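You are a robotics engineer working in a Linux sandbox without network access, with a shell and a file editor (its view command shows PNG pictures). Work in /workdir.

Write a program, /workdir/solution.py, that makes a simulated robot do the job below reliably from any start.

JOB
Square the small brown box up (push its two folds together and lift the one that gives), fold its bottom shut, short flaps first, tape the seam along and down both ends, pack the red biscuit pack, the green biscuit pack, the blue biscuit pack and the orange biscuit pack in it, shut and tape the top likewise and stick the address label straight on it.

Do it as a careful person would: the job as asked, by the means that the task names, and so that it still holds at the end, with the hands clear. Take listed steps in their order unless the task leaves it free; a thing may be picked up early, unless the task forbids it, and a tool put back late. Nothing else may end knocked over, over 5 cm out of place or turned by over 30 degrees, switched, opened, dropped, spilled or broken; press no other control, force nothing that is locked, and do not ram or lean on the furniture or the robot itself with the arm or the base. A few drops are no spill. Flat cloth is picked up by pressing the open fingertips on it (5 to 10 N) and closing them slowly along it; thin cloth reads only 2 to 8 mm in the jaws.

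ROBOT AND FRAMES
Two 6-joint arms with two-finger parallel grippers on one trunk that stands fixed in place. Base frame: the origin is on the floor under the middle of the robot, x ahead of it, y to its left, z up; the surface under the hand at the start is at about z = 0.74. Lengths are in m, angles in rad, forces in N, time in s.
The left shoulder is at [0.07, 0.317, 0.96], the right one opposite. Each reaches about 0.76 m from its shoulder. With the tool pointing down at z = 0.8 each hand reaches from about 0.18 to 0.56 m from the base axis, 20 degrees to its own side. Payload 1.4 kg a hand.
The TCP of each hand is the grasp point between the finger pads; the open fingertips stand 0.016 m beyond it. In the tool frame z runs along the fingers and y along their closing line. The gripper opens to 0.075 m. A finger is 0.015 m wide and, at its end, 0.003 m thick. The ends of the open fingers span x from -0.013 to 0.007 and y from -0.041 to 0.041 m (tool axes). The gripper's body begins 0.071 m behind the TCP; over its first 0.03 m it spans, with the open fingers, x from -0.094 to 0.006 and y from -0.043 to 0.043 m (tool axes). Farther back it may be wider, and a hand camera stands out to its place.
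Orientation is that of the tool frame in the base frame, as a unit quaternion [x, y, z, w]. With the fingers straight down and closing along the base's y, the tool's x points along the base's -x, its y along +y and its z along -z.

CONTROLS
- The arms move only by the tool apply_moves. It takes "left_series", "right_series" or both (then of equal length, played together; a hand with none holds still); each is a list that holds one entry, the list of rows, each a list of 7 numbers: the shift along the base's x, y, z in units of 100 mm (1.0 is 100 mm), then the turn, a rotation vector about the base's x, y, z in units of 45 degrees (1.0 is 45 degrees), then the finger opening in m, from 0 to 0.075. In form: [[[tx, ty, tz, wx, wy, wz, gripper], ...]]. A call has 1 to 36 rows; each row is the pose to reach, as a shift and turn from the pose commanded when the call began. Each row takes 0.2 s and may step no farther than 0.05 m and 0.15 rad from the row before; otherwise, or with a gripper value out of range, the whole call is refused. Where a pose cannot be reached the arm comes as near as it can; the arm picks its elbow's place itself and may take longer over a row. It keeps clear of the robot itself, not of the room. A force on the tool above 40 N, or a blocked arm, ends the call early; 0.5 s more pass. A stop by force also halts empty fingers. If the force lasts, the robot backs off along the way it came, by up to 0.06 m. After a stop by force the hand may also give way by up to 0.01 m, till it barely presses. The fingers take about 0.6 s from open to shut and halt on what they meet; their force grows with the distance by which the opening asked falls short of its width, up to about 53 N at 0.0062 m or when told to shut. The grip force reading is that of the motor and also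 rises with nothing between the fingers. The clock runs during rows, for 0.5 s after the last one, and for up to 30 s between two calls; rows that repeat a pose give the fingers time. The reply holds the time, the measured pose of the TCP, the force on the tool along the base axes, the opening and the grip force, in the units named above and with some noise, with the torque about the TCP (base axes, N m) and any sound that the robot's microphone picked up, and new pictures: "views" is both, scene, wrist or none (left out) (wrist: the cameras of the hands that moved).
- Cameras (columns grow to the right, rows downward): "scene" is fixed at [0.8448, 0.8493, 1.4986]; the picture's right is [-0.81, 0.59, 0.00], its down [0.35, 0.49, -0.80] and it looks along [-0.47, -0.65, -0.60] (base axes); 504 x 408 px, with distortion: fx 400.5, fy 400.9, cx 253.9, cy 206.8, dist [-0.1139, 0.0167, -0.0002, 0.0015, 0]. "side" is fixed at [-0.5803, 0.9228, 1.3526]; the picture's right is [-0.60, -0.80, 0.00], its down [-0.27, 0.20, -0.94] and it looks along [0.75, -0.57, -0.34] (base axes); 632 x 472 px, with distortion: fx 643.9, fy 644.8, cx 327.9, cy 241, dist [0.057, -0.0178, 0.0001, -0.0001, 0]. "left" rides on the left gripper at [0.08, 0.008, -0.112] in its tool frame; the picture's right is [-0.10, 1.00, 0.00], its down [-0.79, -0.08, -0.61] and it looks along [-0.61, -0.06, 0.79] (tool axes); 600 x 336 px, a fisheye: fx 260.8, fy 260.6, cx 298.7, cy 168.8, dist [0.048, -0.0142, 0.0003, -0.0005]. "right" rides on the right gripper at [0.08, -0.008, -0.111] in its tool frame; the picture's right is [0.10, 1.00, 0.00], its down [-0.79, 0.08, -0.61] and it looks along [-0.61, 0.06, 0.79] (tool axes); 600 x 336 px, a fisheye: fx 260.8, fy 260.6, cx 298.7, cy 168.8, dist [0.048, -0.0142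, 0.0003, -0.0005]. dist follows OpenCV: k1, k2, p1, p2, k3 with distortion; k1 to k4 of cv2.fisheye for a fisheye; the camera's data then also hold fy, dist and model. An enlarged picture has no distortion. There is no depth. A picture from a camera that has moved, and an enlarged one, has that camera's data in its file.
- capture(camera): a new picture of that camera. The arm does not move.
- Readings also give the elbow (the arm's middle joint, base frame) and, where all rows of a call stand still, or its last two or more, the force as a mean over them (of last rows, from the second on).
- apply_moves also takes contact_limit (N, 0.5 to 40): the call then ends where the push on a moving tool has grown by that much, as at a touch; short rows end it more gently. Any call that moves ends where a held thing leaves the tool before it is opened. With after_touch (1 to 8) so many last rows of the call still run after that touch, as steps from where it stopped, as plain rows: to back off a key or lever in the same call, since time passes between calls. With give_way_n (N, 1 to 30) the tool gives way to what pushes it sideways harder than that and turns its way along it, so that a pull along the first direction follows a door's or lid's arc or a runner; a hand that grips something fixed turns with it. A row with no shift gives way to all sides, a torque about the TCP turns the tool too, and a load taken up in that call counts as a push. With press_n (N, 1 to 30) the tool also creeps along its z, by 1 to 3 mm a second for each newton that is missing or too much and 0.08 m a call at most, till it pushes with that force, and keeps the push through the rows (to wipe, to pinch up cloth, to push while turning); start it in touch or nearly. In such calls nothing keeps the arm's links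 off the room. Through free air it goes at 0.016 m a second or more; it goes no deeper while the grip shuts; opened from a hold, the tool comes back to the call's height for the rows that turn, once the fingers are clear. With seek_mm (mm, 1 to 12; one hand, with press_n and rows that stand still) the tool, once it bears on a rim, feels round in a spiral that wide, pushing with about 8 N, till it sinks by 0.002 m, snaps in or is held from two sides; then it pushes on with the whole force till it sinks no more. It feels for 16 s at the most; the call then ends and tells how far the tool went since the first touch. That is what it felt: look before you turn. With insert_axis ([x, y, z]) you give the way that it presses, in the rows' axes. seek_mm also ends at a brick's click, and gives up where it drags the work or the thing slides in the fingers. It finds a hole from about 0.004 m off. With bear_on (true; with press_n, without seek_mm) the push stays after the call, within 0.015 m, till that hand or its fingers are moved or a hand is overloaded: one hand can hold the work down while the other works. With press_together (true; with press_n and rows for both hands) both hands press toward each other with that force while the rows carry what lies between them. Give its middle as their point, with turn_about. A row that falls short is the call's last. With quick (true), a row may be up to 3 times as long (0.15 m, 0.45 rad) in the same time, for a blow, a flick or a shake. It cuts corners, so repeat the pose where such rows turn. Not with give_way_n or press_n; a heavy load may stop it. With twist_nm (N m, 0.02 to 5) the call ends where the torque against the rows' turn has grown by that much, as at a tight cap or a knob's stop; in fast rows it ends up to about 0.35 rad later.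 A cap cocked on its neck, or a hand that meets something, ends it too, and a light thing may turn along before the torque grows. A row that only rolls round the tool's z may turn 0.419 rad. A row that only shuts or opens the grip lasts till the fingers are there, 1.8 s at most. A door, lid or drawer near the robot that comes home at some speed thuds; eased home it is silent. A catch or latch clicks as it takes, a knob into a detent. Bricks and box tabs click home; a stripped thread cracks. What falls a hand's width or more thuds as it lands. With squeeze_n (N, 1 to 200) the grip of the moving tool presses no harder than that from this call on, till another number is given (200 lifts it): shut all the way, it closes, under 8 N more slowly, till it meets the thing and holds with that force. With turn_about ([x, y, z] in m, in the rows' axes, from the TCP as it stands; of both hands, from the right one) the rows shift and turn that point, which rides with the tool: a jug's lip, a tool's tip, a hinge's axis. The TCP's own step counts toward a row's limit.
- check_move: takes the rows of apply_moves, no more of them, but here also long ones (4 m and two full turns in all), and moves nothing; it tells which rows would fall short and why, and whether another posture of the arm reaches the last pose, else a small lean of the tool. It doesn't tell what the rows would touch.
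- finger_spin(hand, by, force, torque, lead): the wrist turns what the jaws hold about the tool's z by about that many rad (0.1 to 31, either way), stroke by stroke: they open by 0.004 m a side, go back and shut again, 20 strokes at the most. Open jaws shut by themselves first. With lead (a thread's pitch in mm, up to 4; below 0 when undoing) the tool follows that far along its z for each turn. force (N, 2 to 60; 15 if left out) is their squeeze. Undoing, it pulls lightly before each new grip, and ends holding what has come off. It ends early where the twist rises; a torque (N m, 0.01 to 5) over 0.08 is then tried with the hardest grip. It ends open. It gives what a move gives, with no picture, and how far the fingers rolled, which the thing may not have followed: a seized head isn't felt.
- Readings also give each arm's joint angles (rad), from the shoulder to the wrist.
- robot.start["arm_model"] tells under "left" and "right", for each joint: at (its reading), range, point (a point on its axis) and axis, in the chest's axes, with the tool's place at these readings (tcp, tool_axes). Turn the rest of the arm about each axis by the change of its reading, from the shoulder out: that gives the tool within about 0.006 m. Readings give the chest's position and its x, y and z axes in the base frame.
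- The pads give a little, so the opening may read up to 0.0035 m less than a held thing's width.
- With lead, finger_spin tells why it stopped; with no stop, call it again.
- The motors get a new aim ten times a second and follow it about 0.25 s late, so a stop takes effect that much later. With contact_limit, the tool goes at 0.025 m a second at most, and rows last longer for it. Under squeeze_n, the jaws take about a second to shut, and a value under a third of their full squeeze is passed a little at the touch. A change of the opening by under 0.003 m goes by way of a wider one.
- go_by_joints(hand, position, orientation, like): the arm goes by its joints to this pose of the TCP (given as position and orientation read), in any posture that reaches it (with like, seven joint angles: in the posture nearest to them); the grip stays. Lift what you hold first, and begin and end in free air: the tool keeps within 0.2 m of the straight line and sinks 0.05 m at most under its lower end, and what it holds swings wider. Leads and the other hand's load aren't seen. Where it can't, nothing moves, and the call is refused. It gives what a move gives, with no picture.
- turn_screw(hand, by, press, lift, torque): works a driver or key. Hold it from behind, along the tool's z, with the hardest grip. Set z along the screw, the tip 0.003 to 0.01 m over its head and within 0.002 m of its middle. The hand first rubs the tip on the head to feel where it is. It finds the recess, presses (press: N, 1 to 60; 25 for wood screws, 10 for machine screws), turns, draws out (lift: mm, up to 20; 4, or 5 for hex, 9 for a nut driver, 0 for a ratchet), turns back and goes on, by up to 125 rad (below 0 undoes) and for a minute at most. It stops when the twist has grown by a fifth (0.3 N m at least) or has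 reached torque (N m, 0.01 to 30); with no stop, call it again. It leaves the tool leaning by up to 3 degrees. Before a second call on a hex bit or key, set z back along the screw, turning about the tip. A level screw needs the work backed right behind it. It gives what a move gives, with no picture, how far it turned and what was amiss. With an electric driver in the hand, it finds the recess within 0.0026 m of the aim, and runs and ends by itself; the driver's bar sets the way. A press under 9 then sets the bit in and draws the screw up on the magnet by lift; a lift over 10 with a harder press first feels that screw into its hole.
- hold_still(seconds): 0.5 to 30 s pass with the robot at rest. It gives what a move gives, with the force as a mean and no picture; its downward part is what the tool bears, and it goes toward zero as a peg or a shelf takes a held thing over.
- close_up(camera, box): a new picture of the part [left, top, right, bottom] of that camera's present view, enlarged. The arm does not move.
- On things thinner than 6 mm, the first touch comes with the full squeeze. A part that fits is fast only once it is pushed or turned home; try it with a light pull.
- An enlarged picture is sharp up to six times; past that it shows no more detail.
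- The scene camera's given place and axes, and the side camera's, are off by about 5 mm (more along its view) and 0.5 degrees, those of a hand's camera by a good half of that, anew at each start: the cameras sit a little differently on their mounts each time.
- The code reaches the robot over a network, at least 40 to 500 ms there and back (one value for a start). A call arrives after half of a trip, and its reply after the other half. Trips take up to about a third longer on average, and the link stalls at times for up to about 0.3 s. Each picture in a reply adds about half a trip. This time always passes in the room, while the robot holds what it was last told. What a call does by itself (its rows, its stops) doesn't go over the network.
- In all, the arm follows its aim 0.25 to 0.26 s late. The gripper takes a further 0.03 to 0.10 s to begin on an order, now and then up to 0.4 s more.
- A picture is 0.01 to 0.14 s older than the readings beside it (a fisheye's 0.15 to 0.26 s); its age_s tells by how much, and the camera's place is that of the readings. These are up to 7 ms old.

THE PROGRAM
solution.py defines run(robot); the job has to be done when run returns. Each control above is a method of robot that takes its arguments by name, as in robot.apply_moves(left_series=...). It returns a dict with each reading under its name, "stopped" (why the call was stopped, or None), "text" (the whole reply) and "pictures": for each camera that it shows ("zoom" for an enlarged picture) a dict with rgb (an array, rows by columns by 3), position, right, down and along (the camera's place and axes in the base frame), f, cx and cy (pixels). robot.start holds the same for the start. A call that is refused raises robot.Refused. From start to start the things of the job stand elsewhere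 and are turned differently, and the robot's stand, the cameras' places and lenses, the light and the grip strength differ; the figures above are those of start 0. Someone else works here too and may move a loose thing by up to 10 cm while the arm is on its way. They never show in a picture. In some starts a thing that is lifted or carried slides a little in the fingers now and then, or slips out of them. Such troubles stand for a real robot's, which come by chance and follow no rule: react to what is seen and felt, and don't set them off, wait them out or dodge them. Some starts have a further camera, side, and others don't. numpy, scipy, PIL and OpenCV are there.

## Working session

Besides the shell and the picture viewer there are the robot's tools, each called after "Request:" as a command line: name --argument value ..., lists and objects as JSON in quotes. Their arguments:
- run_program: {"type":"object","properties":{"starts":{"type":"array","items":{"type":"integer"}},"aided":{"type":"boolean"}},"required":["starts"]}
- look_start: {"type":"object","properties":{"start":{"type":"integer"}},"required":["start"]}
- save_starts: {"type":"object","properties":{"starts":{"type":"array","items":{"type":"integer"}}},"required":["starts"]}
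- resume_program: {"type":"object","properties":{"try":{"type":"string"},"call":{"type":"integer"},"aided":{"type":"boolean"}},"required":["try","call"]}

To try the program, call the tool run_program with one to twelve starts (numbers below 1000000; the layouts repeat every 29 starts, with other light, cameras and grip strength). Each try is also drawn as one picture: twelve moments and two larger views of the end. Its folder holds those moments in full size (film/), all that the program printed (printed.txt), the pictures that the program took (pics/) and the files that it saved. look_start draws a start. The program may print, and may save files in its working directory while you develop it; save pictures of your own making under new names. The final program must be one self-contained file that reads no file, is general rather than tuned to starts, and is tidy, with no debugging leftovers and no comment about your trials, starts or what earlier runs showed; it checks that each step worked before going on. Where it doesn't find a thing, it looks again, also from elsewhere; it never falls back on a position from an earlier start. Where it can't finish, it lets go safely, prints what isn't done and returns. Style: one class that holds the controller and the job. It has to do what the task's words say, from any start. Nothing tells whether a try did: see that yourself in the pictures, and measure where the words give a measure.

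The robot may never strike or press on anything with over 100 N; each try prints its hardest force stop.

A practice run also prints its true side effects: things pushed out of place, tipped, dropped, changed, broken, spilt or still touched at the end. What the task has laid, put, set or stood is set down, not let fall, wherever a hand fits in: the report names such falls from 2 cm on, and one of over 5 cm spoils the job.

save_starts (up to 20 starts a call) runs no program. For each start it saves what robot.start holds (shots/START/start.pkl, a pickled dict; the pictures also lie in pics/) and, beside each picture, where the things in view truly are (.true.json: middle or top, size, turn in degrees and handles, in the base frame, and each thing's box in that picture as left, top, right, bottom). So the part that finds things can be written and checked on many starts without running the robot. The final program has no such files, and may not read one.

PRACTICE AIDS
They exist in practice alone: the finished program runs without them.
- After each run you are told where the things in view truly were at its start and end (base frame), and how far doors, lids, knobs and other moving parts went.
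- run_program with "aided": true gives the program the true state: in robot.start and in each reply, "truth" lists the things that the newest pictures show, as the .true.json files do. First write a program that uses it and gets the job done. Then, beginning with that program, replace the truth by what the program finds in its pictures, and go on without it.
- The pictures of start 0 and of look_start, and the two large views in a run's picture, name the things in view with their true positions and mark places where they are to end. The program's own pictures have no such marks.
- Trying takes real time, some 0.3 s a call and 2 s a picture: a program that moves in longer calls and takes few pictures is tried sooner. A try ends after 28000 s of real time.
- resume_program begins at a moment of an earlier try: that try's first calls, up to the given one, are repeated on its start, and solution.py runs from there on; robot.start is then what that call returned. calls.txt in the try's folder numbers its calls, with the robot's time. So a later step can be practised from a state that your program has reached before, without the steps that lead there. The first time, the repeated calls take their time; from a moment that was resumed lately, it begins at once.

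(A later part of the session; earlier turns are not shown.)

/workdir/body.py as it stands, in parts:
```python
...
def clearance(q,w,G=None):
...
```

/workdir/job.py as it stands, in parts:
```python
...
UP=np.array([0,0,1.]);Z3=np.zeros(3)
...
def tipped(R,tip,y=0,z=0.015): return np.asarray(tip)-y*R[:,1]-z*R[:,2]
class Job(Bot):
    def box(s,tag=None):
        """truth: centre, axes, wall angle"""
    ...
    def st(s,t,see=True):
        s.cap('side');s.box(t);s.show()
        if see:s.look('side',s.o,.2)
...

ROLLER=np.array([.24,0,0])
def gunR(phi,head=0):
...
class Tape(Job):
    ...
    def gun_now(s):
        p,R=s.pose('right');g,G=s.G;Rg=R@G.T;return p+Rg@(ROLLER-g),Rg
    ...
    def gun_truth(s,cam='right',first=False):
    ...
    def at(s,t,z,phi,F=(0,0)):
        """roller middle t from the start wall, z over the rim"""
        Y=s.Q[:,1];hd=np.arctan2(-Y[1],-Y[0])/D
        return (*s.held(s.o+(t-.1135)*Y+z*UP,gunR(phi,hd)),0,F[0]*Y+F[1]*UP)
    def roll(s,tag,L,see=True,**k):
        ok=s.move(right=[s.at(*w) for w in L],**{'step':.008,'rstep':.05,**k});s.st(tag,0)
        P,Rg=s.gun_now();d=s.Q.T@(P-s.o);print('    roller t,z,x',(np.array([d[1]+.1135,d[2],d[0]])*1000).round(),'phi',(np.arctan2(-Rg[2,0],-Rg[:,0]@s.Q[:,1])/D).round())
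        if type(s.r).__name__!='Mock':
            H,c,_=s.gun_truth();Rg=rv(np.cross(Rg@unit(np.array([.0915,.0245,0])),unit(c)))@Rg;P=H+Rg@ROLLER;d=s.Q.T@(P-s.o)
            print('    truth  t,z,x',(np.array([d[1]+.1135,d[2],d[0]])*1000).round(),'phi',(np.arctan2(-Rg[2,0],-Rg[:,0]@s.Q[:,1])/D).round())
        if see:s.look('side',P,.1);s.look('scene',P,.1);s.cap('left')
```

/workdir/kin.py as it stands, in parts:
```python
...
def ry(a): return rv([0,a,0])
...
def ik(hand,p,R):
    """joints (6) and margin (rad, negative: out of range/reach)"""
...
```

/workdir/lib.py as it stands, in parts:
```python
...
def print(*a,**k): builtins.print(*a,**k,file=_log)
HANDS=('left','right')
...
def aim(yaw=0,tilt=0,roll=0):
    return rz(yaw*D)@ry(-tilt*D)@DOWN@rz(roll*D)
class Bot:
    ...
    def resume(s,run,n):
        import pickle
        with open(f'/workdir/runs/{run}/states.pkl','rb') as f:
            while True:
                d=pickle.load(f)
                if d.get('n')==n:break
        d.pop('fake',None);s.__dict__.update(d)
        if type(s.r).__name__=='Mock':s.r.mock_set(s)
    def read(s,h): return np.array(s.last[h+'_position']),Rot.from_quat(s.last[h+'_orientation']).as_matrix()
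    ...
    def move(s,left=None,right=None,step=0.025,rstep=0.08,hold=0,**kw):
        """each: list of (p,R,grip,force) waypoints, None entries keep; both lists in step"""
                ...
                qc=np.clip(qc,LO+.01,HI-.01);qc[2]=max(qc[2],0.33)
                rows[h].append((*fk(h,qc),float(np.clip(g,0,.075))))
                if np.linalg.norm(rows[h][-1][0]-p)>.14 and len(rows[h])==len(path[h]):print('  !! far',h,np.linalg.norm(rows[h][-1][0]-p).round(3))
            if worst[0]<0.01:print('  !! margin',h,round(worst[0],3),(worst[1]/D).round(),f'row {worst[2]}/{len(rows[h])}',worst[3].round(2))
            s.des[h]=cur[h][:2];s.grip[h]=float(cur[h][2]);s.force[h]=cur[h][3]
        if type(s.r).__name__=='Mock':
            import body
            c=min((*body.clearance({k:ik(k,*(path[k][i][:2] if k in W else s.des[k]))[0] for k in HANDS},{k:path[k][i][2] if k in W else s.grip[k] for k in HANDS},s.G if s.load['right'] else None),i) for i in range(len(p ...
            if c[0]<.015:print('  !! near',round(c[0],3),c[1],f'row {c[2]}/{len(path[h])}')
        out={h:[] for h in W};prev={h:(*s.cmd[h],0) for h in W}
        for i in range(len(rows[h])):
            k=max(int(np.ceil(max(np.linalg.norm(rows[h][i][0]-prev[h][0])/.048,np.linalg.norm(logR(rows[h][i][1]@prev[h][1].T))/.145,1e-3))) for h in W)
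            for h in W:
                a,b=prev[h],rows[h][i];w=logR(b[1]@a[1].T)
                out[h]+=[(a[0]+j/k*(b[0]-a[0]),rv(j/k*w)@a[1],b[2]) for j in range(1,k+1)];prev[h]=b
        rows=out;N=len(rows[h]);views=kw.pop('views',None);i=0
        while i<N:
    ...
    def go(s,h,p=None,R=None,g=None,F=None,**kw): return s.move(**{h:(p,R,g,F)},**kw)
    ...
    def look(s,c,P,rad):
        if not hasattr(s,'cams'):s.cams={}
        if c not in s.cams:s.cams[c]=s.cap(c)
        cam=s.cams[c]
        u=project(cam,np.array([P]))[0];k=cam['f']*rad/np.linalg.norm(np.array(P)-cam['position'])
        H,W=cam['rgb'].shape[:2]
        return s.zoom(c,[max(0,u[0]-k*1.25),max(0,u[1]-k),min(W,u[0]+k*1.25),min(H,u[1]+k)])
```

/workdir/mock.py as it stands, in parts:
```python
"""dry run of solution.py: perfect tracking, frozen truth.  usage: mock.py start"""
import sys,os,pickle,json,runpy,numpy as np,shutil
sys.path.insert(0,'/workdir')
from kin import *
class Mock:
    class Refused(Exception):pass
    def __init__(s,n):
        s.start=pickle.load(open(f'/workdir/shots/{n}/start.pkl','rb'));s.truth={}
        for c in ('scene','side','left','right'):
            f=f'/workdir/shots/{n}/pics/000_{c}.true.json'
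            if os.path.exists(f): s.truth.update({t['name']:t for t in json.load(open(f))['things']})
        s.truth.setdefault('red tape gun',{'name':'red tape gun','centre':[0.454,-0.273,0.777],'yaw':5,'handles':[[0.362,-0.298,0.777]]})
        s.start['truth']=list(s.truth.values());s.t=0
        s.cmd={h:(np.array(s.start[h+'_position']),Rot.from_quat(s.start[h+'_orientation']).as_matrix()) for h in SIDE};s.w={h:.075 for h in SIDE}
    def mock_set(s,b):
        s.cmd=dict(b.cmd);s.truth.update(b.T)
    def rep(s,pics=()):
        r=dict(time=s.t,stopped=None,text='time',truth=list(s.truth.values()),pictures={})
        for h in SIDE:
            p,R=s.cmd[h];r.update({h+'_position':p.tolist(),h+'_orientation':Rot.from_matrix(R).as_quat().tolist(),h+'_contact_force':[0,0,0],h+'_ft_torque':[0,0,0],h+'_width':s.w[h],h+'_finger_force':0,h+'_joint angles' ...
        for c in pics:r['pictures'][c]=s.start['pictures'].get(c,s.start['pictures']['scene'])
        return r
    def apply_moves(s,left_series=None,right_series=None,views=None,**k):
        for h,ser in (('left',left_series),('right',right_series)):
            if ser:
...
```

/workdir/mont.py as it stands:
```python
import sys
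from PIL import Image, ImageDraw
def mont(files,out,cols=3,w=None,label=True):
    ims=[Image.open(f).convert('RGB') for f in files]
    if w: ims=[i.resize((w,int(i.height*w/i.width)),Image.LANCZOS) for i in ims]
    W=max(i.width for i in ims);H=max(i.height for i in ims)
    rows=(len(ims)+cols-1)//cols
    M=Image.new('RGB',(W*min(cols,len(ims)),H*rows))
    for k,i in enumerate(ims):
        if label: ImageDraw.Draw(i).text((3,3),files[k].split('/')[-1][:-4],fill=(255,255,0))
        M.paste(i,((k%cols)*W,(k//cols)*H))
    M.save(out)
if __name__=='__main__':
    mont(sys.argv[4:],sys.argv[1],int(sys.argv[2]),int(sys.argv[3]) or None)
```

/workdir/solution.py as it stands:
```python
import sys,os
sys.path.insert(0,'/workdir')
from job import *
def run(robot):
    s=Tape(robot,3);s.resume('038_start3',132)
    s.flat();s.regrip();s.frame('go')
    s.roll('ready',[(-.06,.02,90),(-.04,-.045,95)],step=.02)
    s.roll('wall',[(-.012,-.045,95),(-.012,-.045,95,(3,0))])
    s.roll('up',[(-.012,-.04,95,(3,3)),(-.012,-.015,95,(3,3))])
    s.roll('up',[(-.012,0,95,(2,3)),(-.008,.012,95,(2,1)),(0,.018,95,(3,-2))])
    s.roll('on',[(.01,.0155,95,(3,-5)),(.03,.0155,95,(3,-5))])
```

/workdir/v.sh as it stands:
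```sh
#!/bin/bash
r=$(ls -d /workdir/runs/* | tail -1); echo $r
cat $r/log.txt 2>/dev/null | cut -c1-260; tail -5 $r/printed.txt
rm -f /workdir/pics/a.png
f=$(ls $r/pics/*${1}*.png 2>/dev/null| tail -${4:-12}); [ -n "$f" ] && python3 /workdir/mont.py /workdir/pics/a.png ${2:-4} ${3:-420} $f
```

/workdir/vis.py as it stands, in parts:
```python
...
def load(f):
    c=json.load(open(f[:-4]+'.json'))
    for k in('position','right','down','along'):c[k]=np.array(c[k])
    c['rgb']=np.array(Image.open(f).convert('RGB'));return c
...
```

View /workdir/pics/a.png

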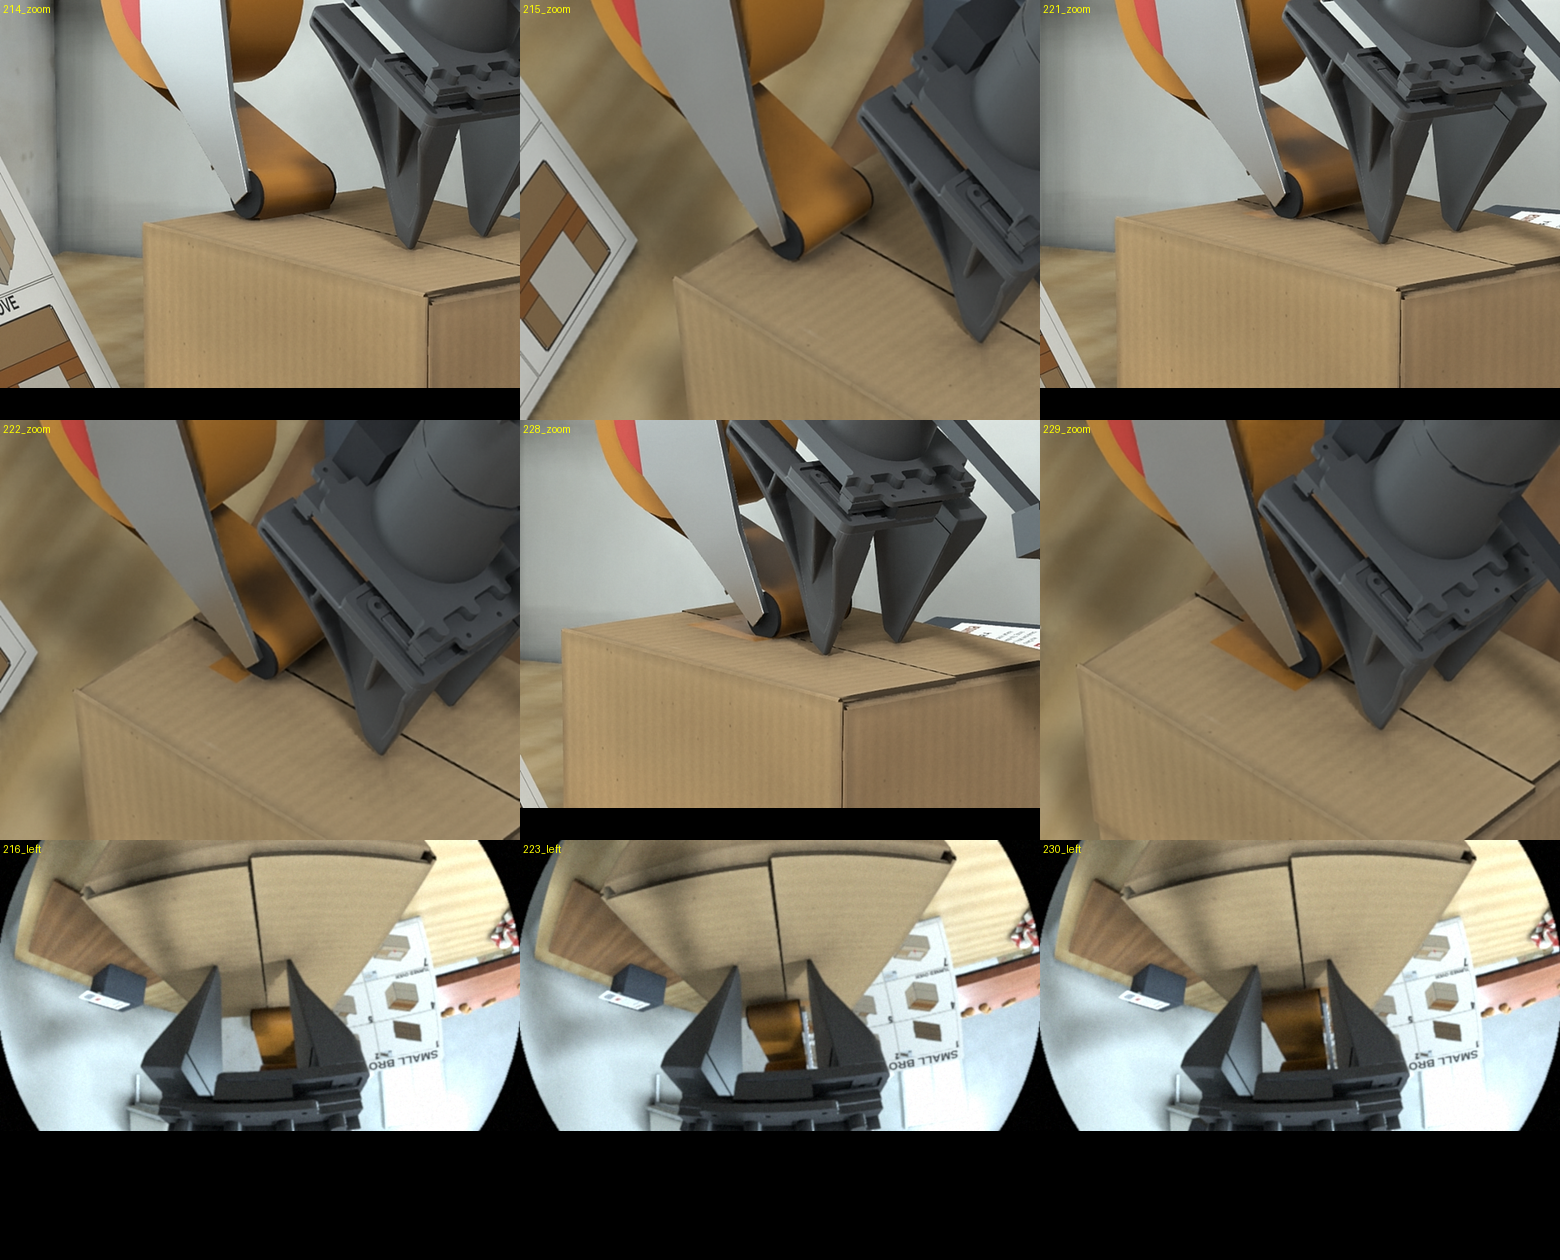

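```bash
cd /workdir && python3 - <<'E'
s=open('job.py').read()
s=s.replace("ROLLER=np.array([.24,0,0])","ROLLER=np.array([.2335,-.013,0])")
s=s.replace("ok=s.move(right=[s.at(*w) for w in L],**{'step':.008,'rstep':.05,**k});s.st(tag,0)","ok=s.move(right=[s.at(*w) for w in L],**{'step':.006,'rstep':.05,**k});o,Q=s.o,s.Q;s.box(tag)")
s=s.replace("""            H,c,_=s.gun_truth();Rg=rv""","""            H,c,_=s.gun_truth('side');Rg=rv""")
s+='''    def aside(s,y=0,F=10):
        o,Q=s.o,s.Q;R=Q@ry(32*D)@aim(-90,15);p=tipped(R,o+Q@[.056,y,.002],0,.016)
        s.move(left=[(None,None,None,Z3),(s.des['left'][0]+.04*UP+.03*Q[:,1],),(p+.04*UP+.03*Q[:,1]+.02*Q[:,0],R,0)]);s.st('left up')
        s.move(left=[(p+.02*UP,),(p,),(p,R,0,-F*UP)],step=.012);s.st('aside',0)
'''
open('job.py','w').write(s)
open('solution.py','w').write('''import sys,os
sys.path.insert(0,'/workdir')
from job import *
def run(robot):
    s=Tape(robot,3);s.resume('042_start3',172)
    s.load['right']=(*s.load['right'][:2],s.G[1].T@(ROLLER-s.G[0]))
    s.roll('wall',[(-.012,-.048,92,(2.5,0)),(-.012,-.02,92,(2.5,0))],0)
    s.roll('wall',[(-.012,-.002,92,(2.5,0))],0)
    C=lambda a,F:(-.012*np.cos(a*D),.002+.012*np.sin(a*D),92,(F*np.cos(a*D),-F*np.sin(a*D)))
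    s.roll('c45',[C(20,2.5),C(45,3)],step=.003)
    s.roll('c90',[C(70,3.5),C(90,4)],step=.003)
    s.roll('top',[(.03,.014,90,(0,-5))],0)
    s.roll('top',[(.07,.014,90,(0,-8))])
    s.aside()
    s.roll('top',[(.14,.014,70,(0,-6))],0)
    s.roll('top',[(.21,.014,45,(0,-5))])
    C=lambda a,F:(.227+.012*np.sin(a*D),.002+.012*np.cos(a*D),42,(-F*np.sin(a*D),-F*np.cos(a*D)))
    s.roll('e45',[C(0,4),C(20,3),C(45,2)],0,step=.003)
    s.roll('e90',[C(70,2),C(90,2.5)],step=.003)
    s.roll('down',[(.239,-.045,42,(-3,0))])
    for a in(52,62,72):s.roll(f'cut{a}',[(.239,-.045,a,(-3,0))],a==72)
    s.roll('off',[(.28,-.045,72)])
''')
E
python3 mock.py 3
```

```text
mock ok, time 40
```

Request:
resume_program --try "042_start3" --call 172 --aided true

```text
start 3: the program ran to its end; ended at 290 s after 78 calls; force stops 0; side effects: tape gun is still touched; order carton back bottom is still touched; picture: runs/043_start3/film.png
truly, at the start (base frame, m): small brown box middle [0.419, 0.136, 0.742], turned -91.0 degrees; red biscuit pack middle [0.389, 0.399, 0.767], turned 106.0 degrees; small brown box inside top [0.376, 0.136, 0.818], turned -91.0 degrees; green biscuit pack middle [0.478, 0.433, 0.767], turned 109.0 degrees; blue biscuit pack middle [0.338, 0.533, 0.767], turned 112.0 degrees; orange biscuit pack middle [0.427, 0.567, 0.767], turned 115.0 degrees; address label middle [0.5, -0.435, 0.823], turned -90.0 degrees; small brown box back bottom flap middle [0.331, -0.014, 0.751], turned to 0.0 degrees (shut 90.0, open 0.0); small brown box front bottom flap middle [0.332, 0.136, 0.742], turned to 0.1 degrees (shut 90.0, open 0.0); small brown box left bottom flap middle [0.336, 0.171, 0.748], turned to 0.0 degrees (shut 90.0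, open 0.0); small brown box back wall middle [0.417, -0.014, 0.751], turned to 178.0 degrees (shut 90.0, open 0.0); small brown box left wall middle [0.419, 0.171, 0.748], turned to 2.0 degrees (shut 90.0, open 0.0); small brown box back top flap middle [0.504, -0.015, 0.751], turned to 0.0 degrees (shut 90.0, open 0.0); small brown box front top flap middle [0.505, 0.135, 0.742], turned to 0.1 degrees (shut 90.0, open 0.0); small brown box left top flap middle [0.501, 0.17, 0.748], turned to 0.0 degrees (shut 90.0, open 0.0); pack board middle [0.408, 0.483, 0.744], turned 21.0 degrees
truly, at the end (base frame, m): small brown box middle [0.346, 0.097, 0.864], turned -58.0 degrees; red biscuit pack middle [0.389, 0.399, 0.767], turned 106.0 degrees; small brown box inside top [0.411, 0.138, 0.906], turned -58.0 degrees; green biscuit pack middle [0.478, 0.433, 0.767], turned 109.0 degrees; blue biscuit pack middle [0.338, 0.533, 0.767], turned 112.0 degrees; orange biscuit pack middle [0.427, 0.567, 0.767], turned 115.0 degrees; address label middle [0.5, -0.435, 0.823], turned -90.0 degrees; small brown box right bottom flap middle [0.453, 0.074, 0.908], turned to 90.0 degrees (shut 90.0, open 0.0); small brown box back bottom flap middle [0.447, 0.153, 0.912], turned to 90.3 degrees (shut 90.0, open 0.0); red tape gun middle [0.288, 0.104, 1.004], turned -48.0 degrees; small brown box right wall middle [0.472, 0.041, 0.864], turned to 87.5 degrees (shut 90.0, open 0.0); small brown box back wall middle [0.479, 0.173, 0.864], turned to 92.5 degrees (shut 90.0, open 0.0); small brown box front bottom flap middle [0.372, 0.113, 0.935], turned to 53.2 degrees (shut 90.0, open 0.0); small brown box left bottom flap middle [0.372, 0.196, 0.908], turned to 90.0 degrees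 (shut 90.0, open 0.0); small brown box right top flap middle [0.472, 0.04, 0.781], turned to 0.0 degrees (shut 90.0, open 0.0); small brown box back top flap middle [0.475, 0.171, 0.778], turned to 6.7 degrees (shut 90.0, open 0.0)
truly, parts that move: small brown box back bottom flap turns from 90 (shut) to 0 (open) degrees: 0 at the start, 0 to 90.3 on the way, 90.3 at the end; small brown box front bottom flap turns from 90 (shut) to 0 (open) degrees: 0.1 at the start, 0.1 to 90.3 on the way, 53.2 at the end; small brown box left bottom flap turns from 90 (shut) to 0 (open) degrees: 0 at the start, 0 to 90 on the way, 90 at the end; small brown box back wall turns from 90 (shut) to 0 (open) degrees: 178 at the start, 88.6 to 178 on the way, 92.5 at the end; small brown box left wall turns from 90 (shut) to 0 (open) degrees: 2 at the start, 2 to 91.4 on the way, 89.8 at the end; small brown box back top flap turns from 90 (shut) to 0 (open) degrees: 0 at the start, -0.9 to 10.4 on the way, 6.7 at the end; small brown box front top flap turns from 90 (shut) to 0 (open) degrees: 0.1 at the start, -5.8 to 3.7 on the way, 2.1 at the end; small brown box left top flap turns from 90 (shut) to 0 (open) degrees: 0 at the start, 0 to 1.2 on the way, 1.1 at the end
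```

```bash
cd /workdir && ./v.sh "" 5 320 0 | cut -c1-150; r=runs/043_start3/pics; python3 mont.py pics/a.png 4 400 $(ls $r/*zoom.png | head -12)
```

```text
/workdir/runs/043_start3
[174] wall: c=[0.45  0.036 0.864] X=[ 0.89 -0.46 -0.  ] Z=[ 0. -0.  1.] th=91.4 Bb=90 Fb=90 Lb=90 Lt=1 Rb=90
    roller t,z,x [-11. -33.  -3.] phi 93.0
    truth  t,z,x [-13. -34.  -5.] phi 93.0
[177] wall: c=[0.45  0.036 0.864] X=[ 0.89 -0.46 -0.  ] Z=[-0. -0.  1.] th=91.4 Bb=90 Fb=90 Lb=90 Lt=1 Rb=90
    roller t,z,x [-12. -13.  -3.] phi 92.0
    truth  t,z,x [-14. -15.  -6.] phi 93.0
[180] c45: c=[0.45  0.036 0.864] X=[ 0.89 -0.46 -0.  ] Z=[ 0. -0.  1.] th=91.4 Bb=90 Fb=90 Lb=90 Lt=1 Rb=90
    roller t,z,x [-11.  -7.  -6.] phi 93.0
    truth  t,z,x [-15. -10.  -8.] phi 92.0
[188] c90: c=[0.45  0.036 0.864] X=[ 0.89 -0.46 -0.  ] Z=[ 0. -0.  1.] th=91.4 Bb=90 Fb=90 Lb=90 Lt=1 Rb=90
    roller t,z,x [-13. -20. -15.] phi 93.0
    truth  t,z,x [-15. -21. -16.] phi 93.0
[194] top: c=[0.45  0.036 0.864] X=[ 0.89 -0.46 -0.  ] Z=[ 0. -0.  1.] th=91.4 Bb=90 Fb=90 Lb=90 Lt=1 Rb=90
    roller t,z,x [-13. -20. -17.] phi 86.0
    truth  t,z,x [-15. -21. -20.] phi 86.0
[197] top: c=[0.447 0.037 0.864] X=[ 0.88 -0.48 -0.  ] Z=[ 0. -0.  1.] th=91.4 Bb=90 Fb=90 Lb=90 Lt=1 Rb=90
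    roller t,z,x [ -7. -24. -25.] phi 83.0
    truth  t,z,x [-14. -24. -29.] phi 81.0
[204] left up: c=[0.408 0.113 0.864] X=[ 0.71 -0.7   0.  ] Z=[-0. -0.  1.] th=89.8 Bb=53 Bt=2 Fb=52 Lb=87 Rb=87
[204]  L p=[0.459 0.128 0.968] dp=[0 1 1] dr=[ 0.  -0.1 -0. ] F=[-9.5, 0.0, -3.0] w=0.0 
[204]  R p=[ 0.51  -0.004  1.049] dp=[  2 -11 -65] dr=[-5.7  8.4 -3. ] F=[8.8, 2.4, -2.5] w=0.0219 
[208] aside: c=[0.412 0.112 0.864] X=[ 0.65 -0.76  0.  ] Z=[-0.  0.  1.] th=89.4 Bb=90 Bt=1 Fb=52 Lb=90 Rb=90 Rt=0
[208]  L p=[0.474 0.095 0.927] dp=[-2  0  0] dr=[0.4 0.2 0.6] F=[0.8, 0.5, 8.7] w=0.0 
[208]  R p=[ 0.51  -0.004  1.05 ] dp=[  1 -12 -65] dr=[-5.8  8.2 -3. ] F=[7.4, 1.5, -2.2] w=0.0219 
[210] top: c=[0.403 0.124 0.864] X=[ 0.58 -0.82  0.  ] Z=[-0.  0.  1.] th=87.4 Bb=90 Bt=-1 Fb=56 Lb=90 Rb=90 Rt=0
    roller t,z,x [ 97. -36. -68.] phi 68.0
    truth  t,z,x [ 94. -37. -74.] phi 67.0
[213] top: c=[0.404 0.13  0.864] X=[ 0.54 -0.84  0.  ] Z=[-0.  0.  1.] th=87.4 Bb=90 Bt=0 Fb=53 Lb=90 Rb=90 Rt=0
    roller t,z,x [159.   5. -58.] phi 38.0
    truth  t,z,x [205. -26. -54.] phi 42.0
[219] e45: c=[0.404 0.13  0.864] X=[ 0.54 -0.84  0.  ] Z=[-0.  0.  1.] th=87.4 Bb=90 Bt=0 Fb=53 Lb=90 Rb=90 Rt=0
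    roller t,z,x [227. -11. -18.] phi 42.0
    truth  t,z,x [231. -11. -40.] phi 40.0
[222] e90: c=[0.404 0.13  0.864] X=[ 0.54 -0.84  0.  ] Z=[-0.  0.  1.] th=87.4 Bb=90 Bt=0 Fb=53 Lb=90 Rb=90 Rt=0
    roller t,z,x [225.  -7. -19.] phi 42.0
    truth  t,z,x [232.  -7. -40.] phi 40.0
[228] down: c=[0.405 0.131 0.864] X=[ 0.53 -0.85  0.  ] Z=[-0.  0.  1.] th=87.4 Bb=90 Bt=1 Fb=53 Lb=90 Rb=90 Rt=0
    roller t,z,x [218. -46. -22.] phi 40.0
    truth  t,z,x [224. -47. -42.] phi 39.0
[234] cut52: c=[0.407 0.132 0.864] X=[ 0.54 -0.84  0.  ] Z=[-0.  0.  1.] th=87.4 Bb=90 Bt=2 Fb=53 Lb=90 Rb=90 Rt=0
    roller t,z,x [222. -49. -19.] phi 49.0
    truth  t,z,x [228. -49. -42.] phi 48.0
[237] cut62: c=[0.412 0.134 0.864] X=[ 0.54 -0.84  0.  ] Z=[0. 0. 1.] th=87.4 Bb=90 Bt=6 Fb=53 Lb=90 Rb=90 Rt=0
    roller t,z,x [228. -47. -13.] phi 60.0
    truth  t,z,x [234. -49. -36.] phi 59.0
[240] cut72: c=[0.417 0.137 0.863] X=[ 0.54 -0.84 -0.  ] Z=[0.01 0.   1.  ] th=87.5 Bb=90 Bt=10 Fb=53 Lb=90 Rb=90 Rt=0
    roller t,z,x [233. -45.  -8.] phi 71.0
    truth  t,z,x [238. -46. -32.] phi 70.0
[246] off: c=[0.412 0.135 0.864] X=[ 0.53 -0.85  0.  ] Z=[0. 0. 1.] th=87.5 Bb=90 Bt=7 Fb=53 Lb=90 Rb=90 Rt=0
    roller t,z,x [278. -52.  -6.] phi 72.0
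    truth  t,z,x [279. -53. -33.] phi 71.0
```

View /workdir/pics/a.png

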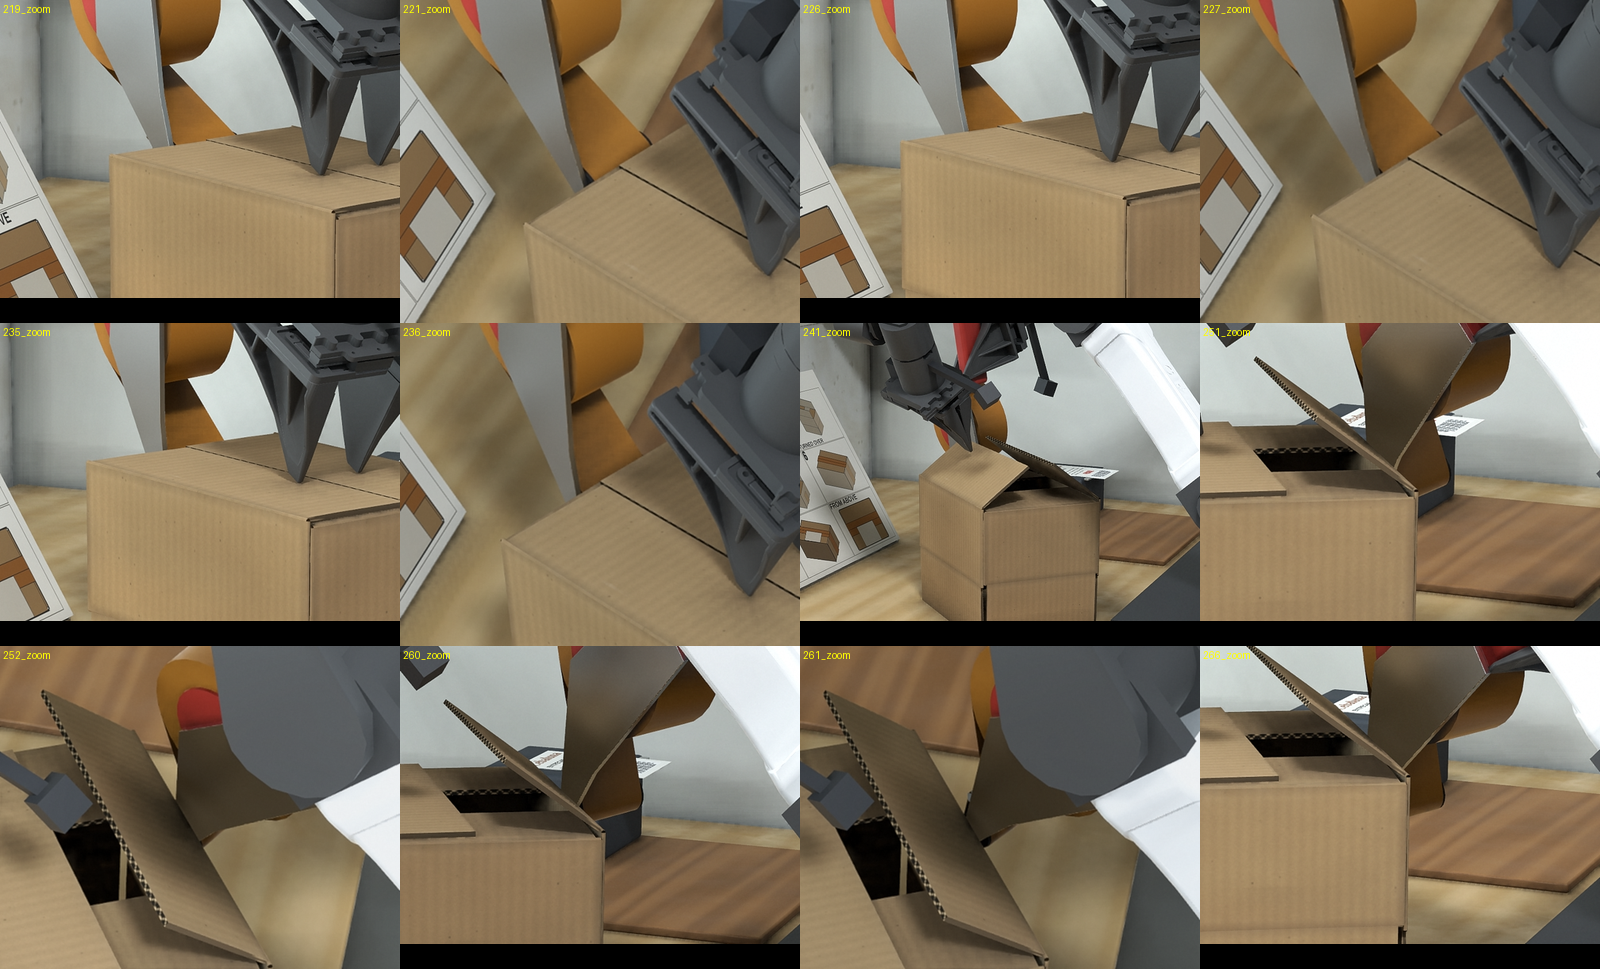

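```bash
cd /workdir && python3 - <<'E'
s=open('job.py').read()
s+='''    e=np.zeros(3)
    def where(s):
        P,Rg=s.gun_now();d=s.Q.T@(P-s.o);return np.array([d[1]+.1135,d[2],d[0]])
    def step(s,t,z,phi,F,free,tag='',gain=.7,**k):
        """one move; the error along the free axes is fed back"""
        e=s.e;p,R,g,f=s.at(t+e[0],z+e[1],phi,F);s.go('right',p+e[2]*s.Q[:,0],R,g,f,**{'step':.006,'rstep':.05,**k})
        m=s.where();s.e=e+gain*(np.array([t,z,0])-m)*free
        print(f'[{s.n}] {tag} want',round(t*1e3),round(z*1e3),phi,F,'got',(m*1e3).round(),'e',(s.e*1e3).round());return m
    def see(s,tag):
        s.box(tag);P=s.gun_now()[0];s.look('side',P,.1);s.look('scene',P,.1)
'''
open('job.py','w').write(s)
open('solution.py','w').write('''import sys,os
sys.path.insert(0,'/workdir')
from job import *
def run(robot):
    s=Tape(robot,3);s.resume('042_start3',172);mock=type(robot).__name__=='Mock'
    s.load['right']=(*s.load['right'][:2],s.G[1].T@(ROLLER-s.G[0]))
    for z in(-.045,-.035,-.02,-.008,-.002):s.step(-.012,z,92,(5,0),(0,1,1),'wall')
    z=0
    for i in range(8):
        m=s.step(-.012,z,92,(2.5,0),(0,0,1),'corner');z+=.005
        if m[0]>-.006:break
    s.e[1]=0;s.step(.005,.014,90,(0,-5),(1,0,1),'on');s.see('on')
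    for t in(.02,.045,.07):m=s.step(t,.014,90,(0,-6),(1,0,1),'top')
    s.see('top')
    if m[1]<0 and not mock:return
    s.step(.07,.014,90,(0,-8),(0,0,1));s.aside()
    for t,a in((.1,80),(.14,65),(.18,50),(.21,42),(.222,42)):s.step(t,.014,a,(0,-5),(1,0,1),'top')
    s.see('end');t=.227
    for i in range(8):
        m=s.step(t,.014,42,(0,-2.5),(0,0,1),'corner');t+=.005
        if m[1]<.004:break
    s.e[0]=0
    for z in(-.005,-.02,-.035,-.048):s.step(.239,z,42,(-4.5,0),(0,1,1),'down')
    s.see('down')
    for a in(52,62,72):s.step(.239,-.048,a,(-4.5,0),(0,1,1),'cut')
    s.see('cut');s.step(.28,-.048,72,(0,0),(0,0,0),'off');s.see('off')
''')
E
python3 mock.py 3
```

```text
  !! near 0.013 Lhand-Rgun row 10/11 | before: [199] top want 100 14 80 (0, -5) got [94
  !! near 0.012 Lhand-Rgun row 7/16 | before: [200] top want 140 14 65 (0, -5) got [14
  !! near 0.014 Lhand-Rgun row 0/15 | before: [201] top want 180 14 50 (0, -5) got [18
  !! near 0.013 Larm-Rgun row 3/4 | before: [217] down want 239 -35 42 (-4.5, 0) got
  !! near 0.013 Larm-Rgun row 0/3 | before: [218] down want 239 -48 42 (-4.5, 0) got
mock ok, time 51
```

Request:
resume_program --try "042_start3" --call 172 --aided true

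```text
start 3: the program ran to its end; ended at 255 s after 24 calls; force stops 0; side effects: tape gun is still touched; order carton back bottom is still touched; order carton front bottom is still touched; picture: runs/044_start3/film.png
truly, at the start (base frame, m): small brown box middle [0.419, 0.136, 0.742], turned -91.0 degrees; red biscuit pack middle [0.389, 0.399, 0.767], turned 106.0 degrees; small brown box inside top [0.376, 0.136, 0.818], turned -91.0 degrees; green biscuit pack middle [0.478, 0.433, 0.767], turned 109.0 degrees; blue biscuit pack middle [0.338, 0.533, 0.767], turned 112.0 degrees; orange biscuit pack middle [0.427, 0.567, 0.767], turned 115.0 degrees; address label middle [0.5, -0.435, 0.823], turned -90.0 degrees; small brown box back bottom flap middle [0.331, -0.014, 0.751], turned to 0.0 degrees (shut 90.0, open 0.0); small brown box front bottom flap middle [0.332, 0.136, 0.742], turned to 0.1 degrees (shut 90.0, open 0.0); small brown box left bottom flap middle [0.336, 0.171, 0.748], turned to 0.0 degrees (shut 90.0, open 0.0); small brown box back wall middle [0.417, -0.014, 0.751], turned to 178.0 degrees (shut 90.0, open 0.0); small brown box left wall middle [0.419, 0.171, 0.748], turned to 2.0 degrees (shut 90.0, open 0.0); small brown box back top flap middle [0.504, -0.015, 0.751], turned to 0.0 degrees (shut 90.0, open 0.0); small brown box front top flap middle [0.505, 0.135, 0.742], turned to 0.1 degrees (shut 90.0, open 0.0); small brown box left top flap middle [0.501, 0.17, 0.748], turned to 0.0 degrees (shut 90.0, open 0.0); pack board middle [0.408, 0.483, 0.744], turned 21.0 degrees
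truly, at the end (base frame, m): small brown box middle [0.416, -0.032, 0.864], turned -27.0 degrees; red biscuit pack middle [0.389, 0.399, 0.767], turned 106.0 degrees; small brown box inside top [0.452, 0.036, 0.906], turned -27.0 degrees; green biscuit pack middle [0.478, 0.433, 0.767], turned 109.0 degrees; blue biscuit pack middle [0.338, 0.533, 0.767], turned 112.0 degrees; orange biscuit pack middle [0.427, 0.567, 0.767], turned 115.0 degrees; address label middle [0.5, -0.435, 0.823], turned -90.0 degrees; small brown box left bottom flap middle [0.385, 0.071, 0.908], turned to 90.0 degrees (shut 90.0, open 0.0); small brown box front bottom flap middle [0.434, 0.001, 0.912], turned to 90.3 degrees (shut 90.0, open 0.0); small brown box back bottom flap middle [0.466, 0.072, 0.912], turned to 90.3 degrees (shut 90.0, open 0.0); red tape gun middle [0.518, -0.005, 1.072], turned -26.0 degrees; small brown box left wall middle [0.351, 0.088, 0.864], turned to 91.4 degrees (shut 90.0, open 0.0); small brown box right bottom flap middle [0.515, 0.002, 0.908], turned to 90.0 degrees (shut 90.0, open 0.0); small brown box back wall middle [0.484, 0.106, 0.864], turned to 88.6 degrees (shut 90.0, open 0.0); small brown box right wall middle [0.549, -0.015, 0.864], turned to 91.4 degrees (shut 90.0, open 0.0); small brown box left top flap middle [0.352, 0.088, 0.781], turned to 1.1 degrees (shut 90.0, open 0.0)
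truly, parts that move: small brown box back bottom flap turns from 90 (shut) to 0 (open) degrees: 0 at the start, 0 to 90.3 on the way, 90.3 at the end; small brown box front bottom flap turns from 90 (shut) to 0 (open) degrees: 0.1 at the start, 0.1 to 90.3 on the way, 90.3 at the end; small brown box left bottom flap turns from 90 (shut) to 0 (open) degrees: 0 at the start, 0 to 90 on the way, 90 at the end; small brown box back wall turns from 90 (shut) to 0 (open) degrees: 178 at the start, 88.6 to 178 on the way, 88.6 at the end; small brown box left wall turns from 90 (shut) to 0 (open) degrees: 2 at the start, 2 to 91.4 on the way, 91.4 at the end; small brown box back top flap turns from 90 (shut) to 0 (open) degrees: 0 at the start, 0 to 0 on the way, 0 at the end; small brown box front top flap turns from 90 (shut) to 0 (open) degrees: 0.1 at the start, 0.1 to 0.1 on the way, 0.1 at the end; small brown box left top flap turns from 90 (shut) to 0 (open) degrees: 0 at the start, 0 to 1.1 on the way, 1.1 at the end
```

```bash
cd /workdir && ./v.sh "zoom" 4 400 4 | cut -c1-150
```

```text
/workdir/runs/044_start3
[173] wall want -12 -45 92 (5, 0) got [-10. -54.  -2.] e [0. 6. 2.]
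  TEXT ['heard: rip']
[174] wall want -12 -35 92 (5, 0) got [ -9. -39.  -2.] e [0. 9. 3.]
  TEXT ['heard: rip']
[175] wall want -12 -20 92 (5, 0) got [ -9. -18.   0.] e [0. 7. 3.]
  TEXT ['heard: rip']
[176] wall want -12 -8 92 (5, 0) got [-9. -8. -0.] e [0. 8. 3.]
[177] wall want -12 -2 92 (5, 0) got [-9. -6. -1.] e [ 0. 11.  3.]
[178] corner want -12 0 92 (2.5, 0) got [-9.  7.  2.] e [ 0. 11.  2.]
[179] corner want -12 5 92 (2.5, 0) got [-8. 10.  2.] e [ 0. 11.  0.]
[180] corner want -12 10 92 (2.5, 0) got [-4. 15.  1.] e [ 0. 11. -1.]
  TEXT ['heard: rip']
[181] on want 5 14 90 (0, -5) got [12. 17.  0.] e [-5.  0. -1.]
[182] on: c=[0.45  0.037 0.864] X=[ 0.89 -0.46 -0.  ] Z=[ 0. -0.  1.] th=91.4 Bb=90 Fb=90 Lb=90 Lt=1 Rb=90
[187] top want 20 14 90 (0, -6) got [12. 16.  0.] e [ 1.  0. -1.]
  TEXT ['heard: rip']
[188] top want 45 14 90 (0, -6) got [33. 16.  2.] e [ 9.  0. -2.]
  TEXT ['heard: rip']
[189] top want 70 14 90 (0, -6) got [63. 17.  1.] e [14.  0. -3.]
[190] top: c=[0.45  0.037 0.864] X=[ 0.89 -0.46 -0.  ] Z=[ 0. -0.  1.] th=91.4 Bb=90 Fb=90 Lb=90 Lt=1 Rb=90
[193]  want 70 14 90 (0, -8) got [67. 16. -0.] e [14.  0. -2.]
  TEXT ['left hand out of reach, approached as far as the arm can: row 6 (row 6: the arm would meet the other arm; short by 0.013 m and 0.035 rad)']
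[194] STOP L p=[0.416 0.049 0.931] dp=[0 0 0] dr=[0. 0. 0.] F=[-0.8, 0.2, 5.2] w=0.045 
[194] STOP R p=[0.503 0.006 1.117] dp=[ 8 -6  3] dr=[-0.1 -2.4 -1.5] F=[5.4, 0.8, 5.4] w=0.0219 
```

View /workdir/pics/a.png

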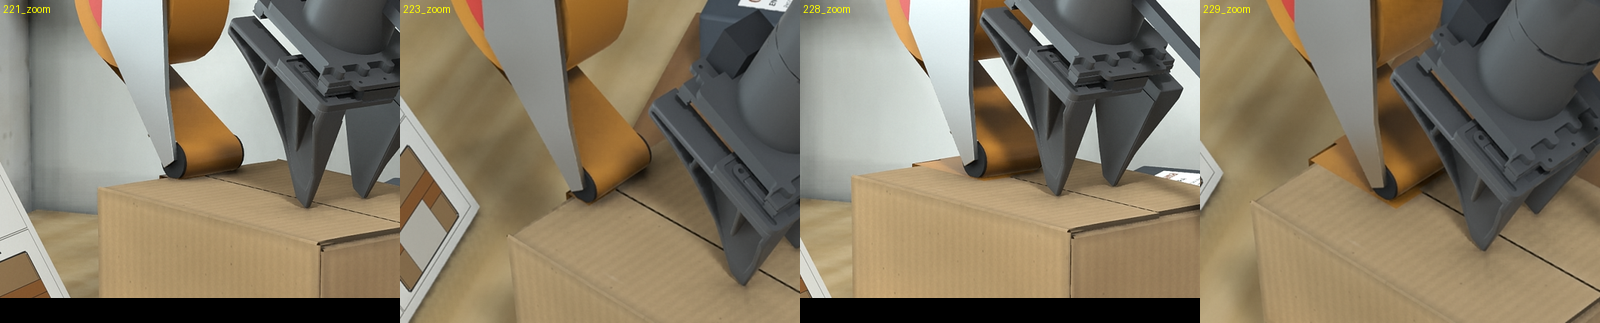

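```bash
cd /workdir && python3 - <<'E'
import json,pickle,body
from kin import *
from lib import *
import builtins
def st(run,n):
    with open(f'runs/{run}/states.pkl','rb') as f:
        while True:
            d=pickle.load(f)
            if d.get('n')==n:return d
for n in(193,194):
    d=st('044_start3',n)
    for a in('cmd','des'):
      for b in('cmd','des'):
        builtins.print(n,a,b,body.clearance({'left':ik('left',*d[a]['left'])[0],'right':ik('right',*d[b]['right'])[0]},{'left':.045,'right':.022}))
E
rm -f log.txt; python3 mont.py pics/a.png 2 780 $(ls runs/044_start3/pics/*zoom.png | tail -1) $(ls runs/044_start3/pics/*side.png | tail -1)
```

```text
193 cmd cmd (np.float64(0.03727903600083338), 'Larm-Rhand')
193 cmd des (np.float64(0.06252760715518793), 'Larm-Rhand')
193 des cmd (np.float64(0.010420328483425011), 'Larm-Rhand')
193 des des (np.float64(0.027814437946424415), 'Larm-Rhand')
194 cmd cmd (np.float64(0.00906906496938573), 'Larm-Rhand')
194 cmd des (np.float64(0.02696712406794764), 'Larm-Rhand')
194 des cmd (np.float64(0.005689624426584643), 'Larm-Rhand')
194 des des (np.float64(0.02336263115106582), 'Larm-Rhand')
```

View /workdir/pics/a.png

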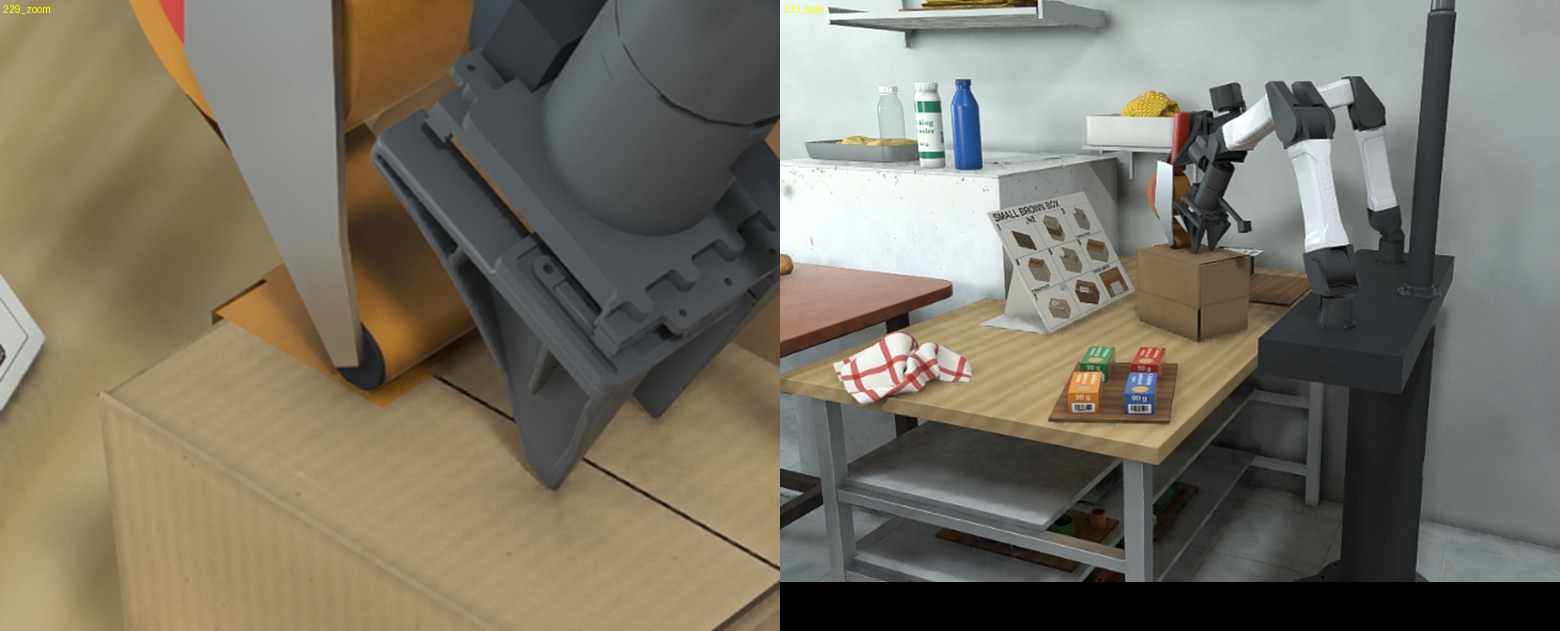

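```bash
cd /workdir && python3 - <<'E'
s=open('lib.py').read()
s=s.replace("""            if c[0]<.015:print(""","""            c2=min((*body.clearance({k:ik(k,*(rows[k][i][:2] if k in W else s.cmd[k]))[0] for k in HANDS},{k:path[k][i][2] if k in W else s.grip[k] for k in HANDS}),i) for i in range(len(path[h])))
            if c2[0]<.022:print('  !! near cmd',round(c2[0],3),c2[1],f'row {c2[2]}/{len(path[h])}')
            if c[0]<.015:print(""")
open('lib.py','w').write(s)
s=open('job.py').read()
s=s.replace("R=Q@ry(32*D)@aim(-90,15);p=tipped(R,o+Q@[.056,y,.002],0,.016)","R=Q@ry(40*D)@aim(-90,10);p=tipped(R,o+Q@[.058,y,.002],0,.016)")
s=s.replace("s.move(left=[(None,None,None,Z3),(s.des['left'][0]+.04*UP+.03*Q[:,1],)","s.move(left=[(None,Q@aim(-90,38),None,Z3),(s.des['left'][0]+.04*UP+.03*Q[:,1],)")
open('job.py','w').write(s)
s=open('solution.py').read()
a=s.index("    s.load['right']");b=s.index("    s.step(.07,.014,90,(0,-8)")
s=s[:a]+s[b:]
s=s.replace("042_start3',172","044_start3',188").replace("s.step(.07,.014,90,(0,-8),(0,0,1))","s.e=np.array([.009,0,-.002]);s.step(.04,.014,90,(0,-8),(0,0,1))").replace("((.1,80),(.14,65)","((.07,85),(.1,80),(.14,65)")
open('solution.py','w').write(s)
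E
python3 mock.py 3
```

```text
  !! margin left -0.022 [  9.  52.  41.  88.  45. -15.] row 19/20 [0.46 0.13 0.97] | before: [192] left up: c=[0.45  0.037 0.864] X=[
  !! margin left -0.028 [13. 61. 29. 89. 45. -8.] row 3/10 [0.48 0.1  0.95] | before: [197] aside: c=[0.45  0.037 0.864] X=[ 0
mock ok, time 42
```

```bash
cd /workdir && sed -i 's/R=Q@ry(40\*D)@aim(-90,10)/R=Q@ry(40*D)@aim(-90,17)/' job.py && python3 mock.py 3
```

```text
mock ok, time 42
```

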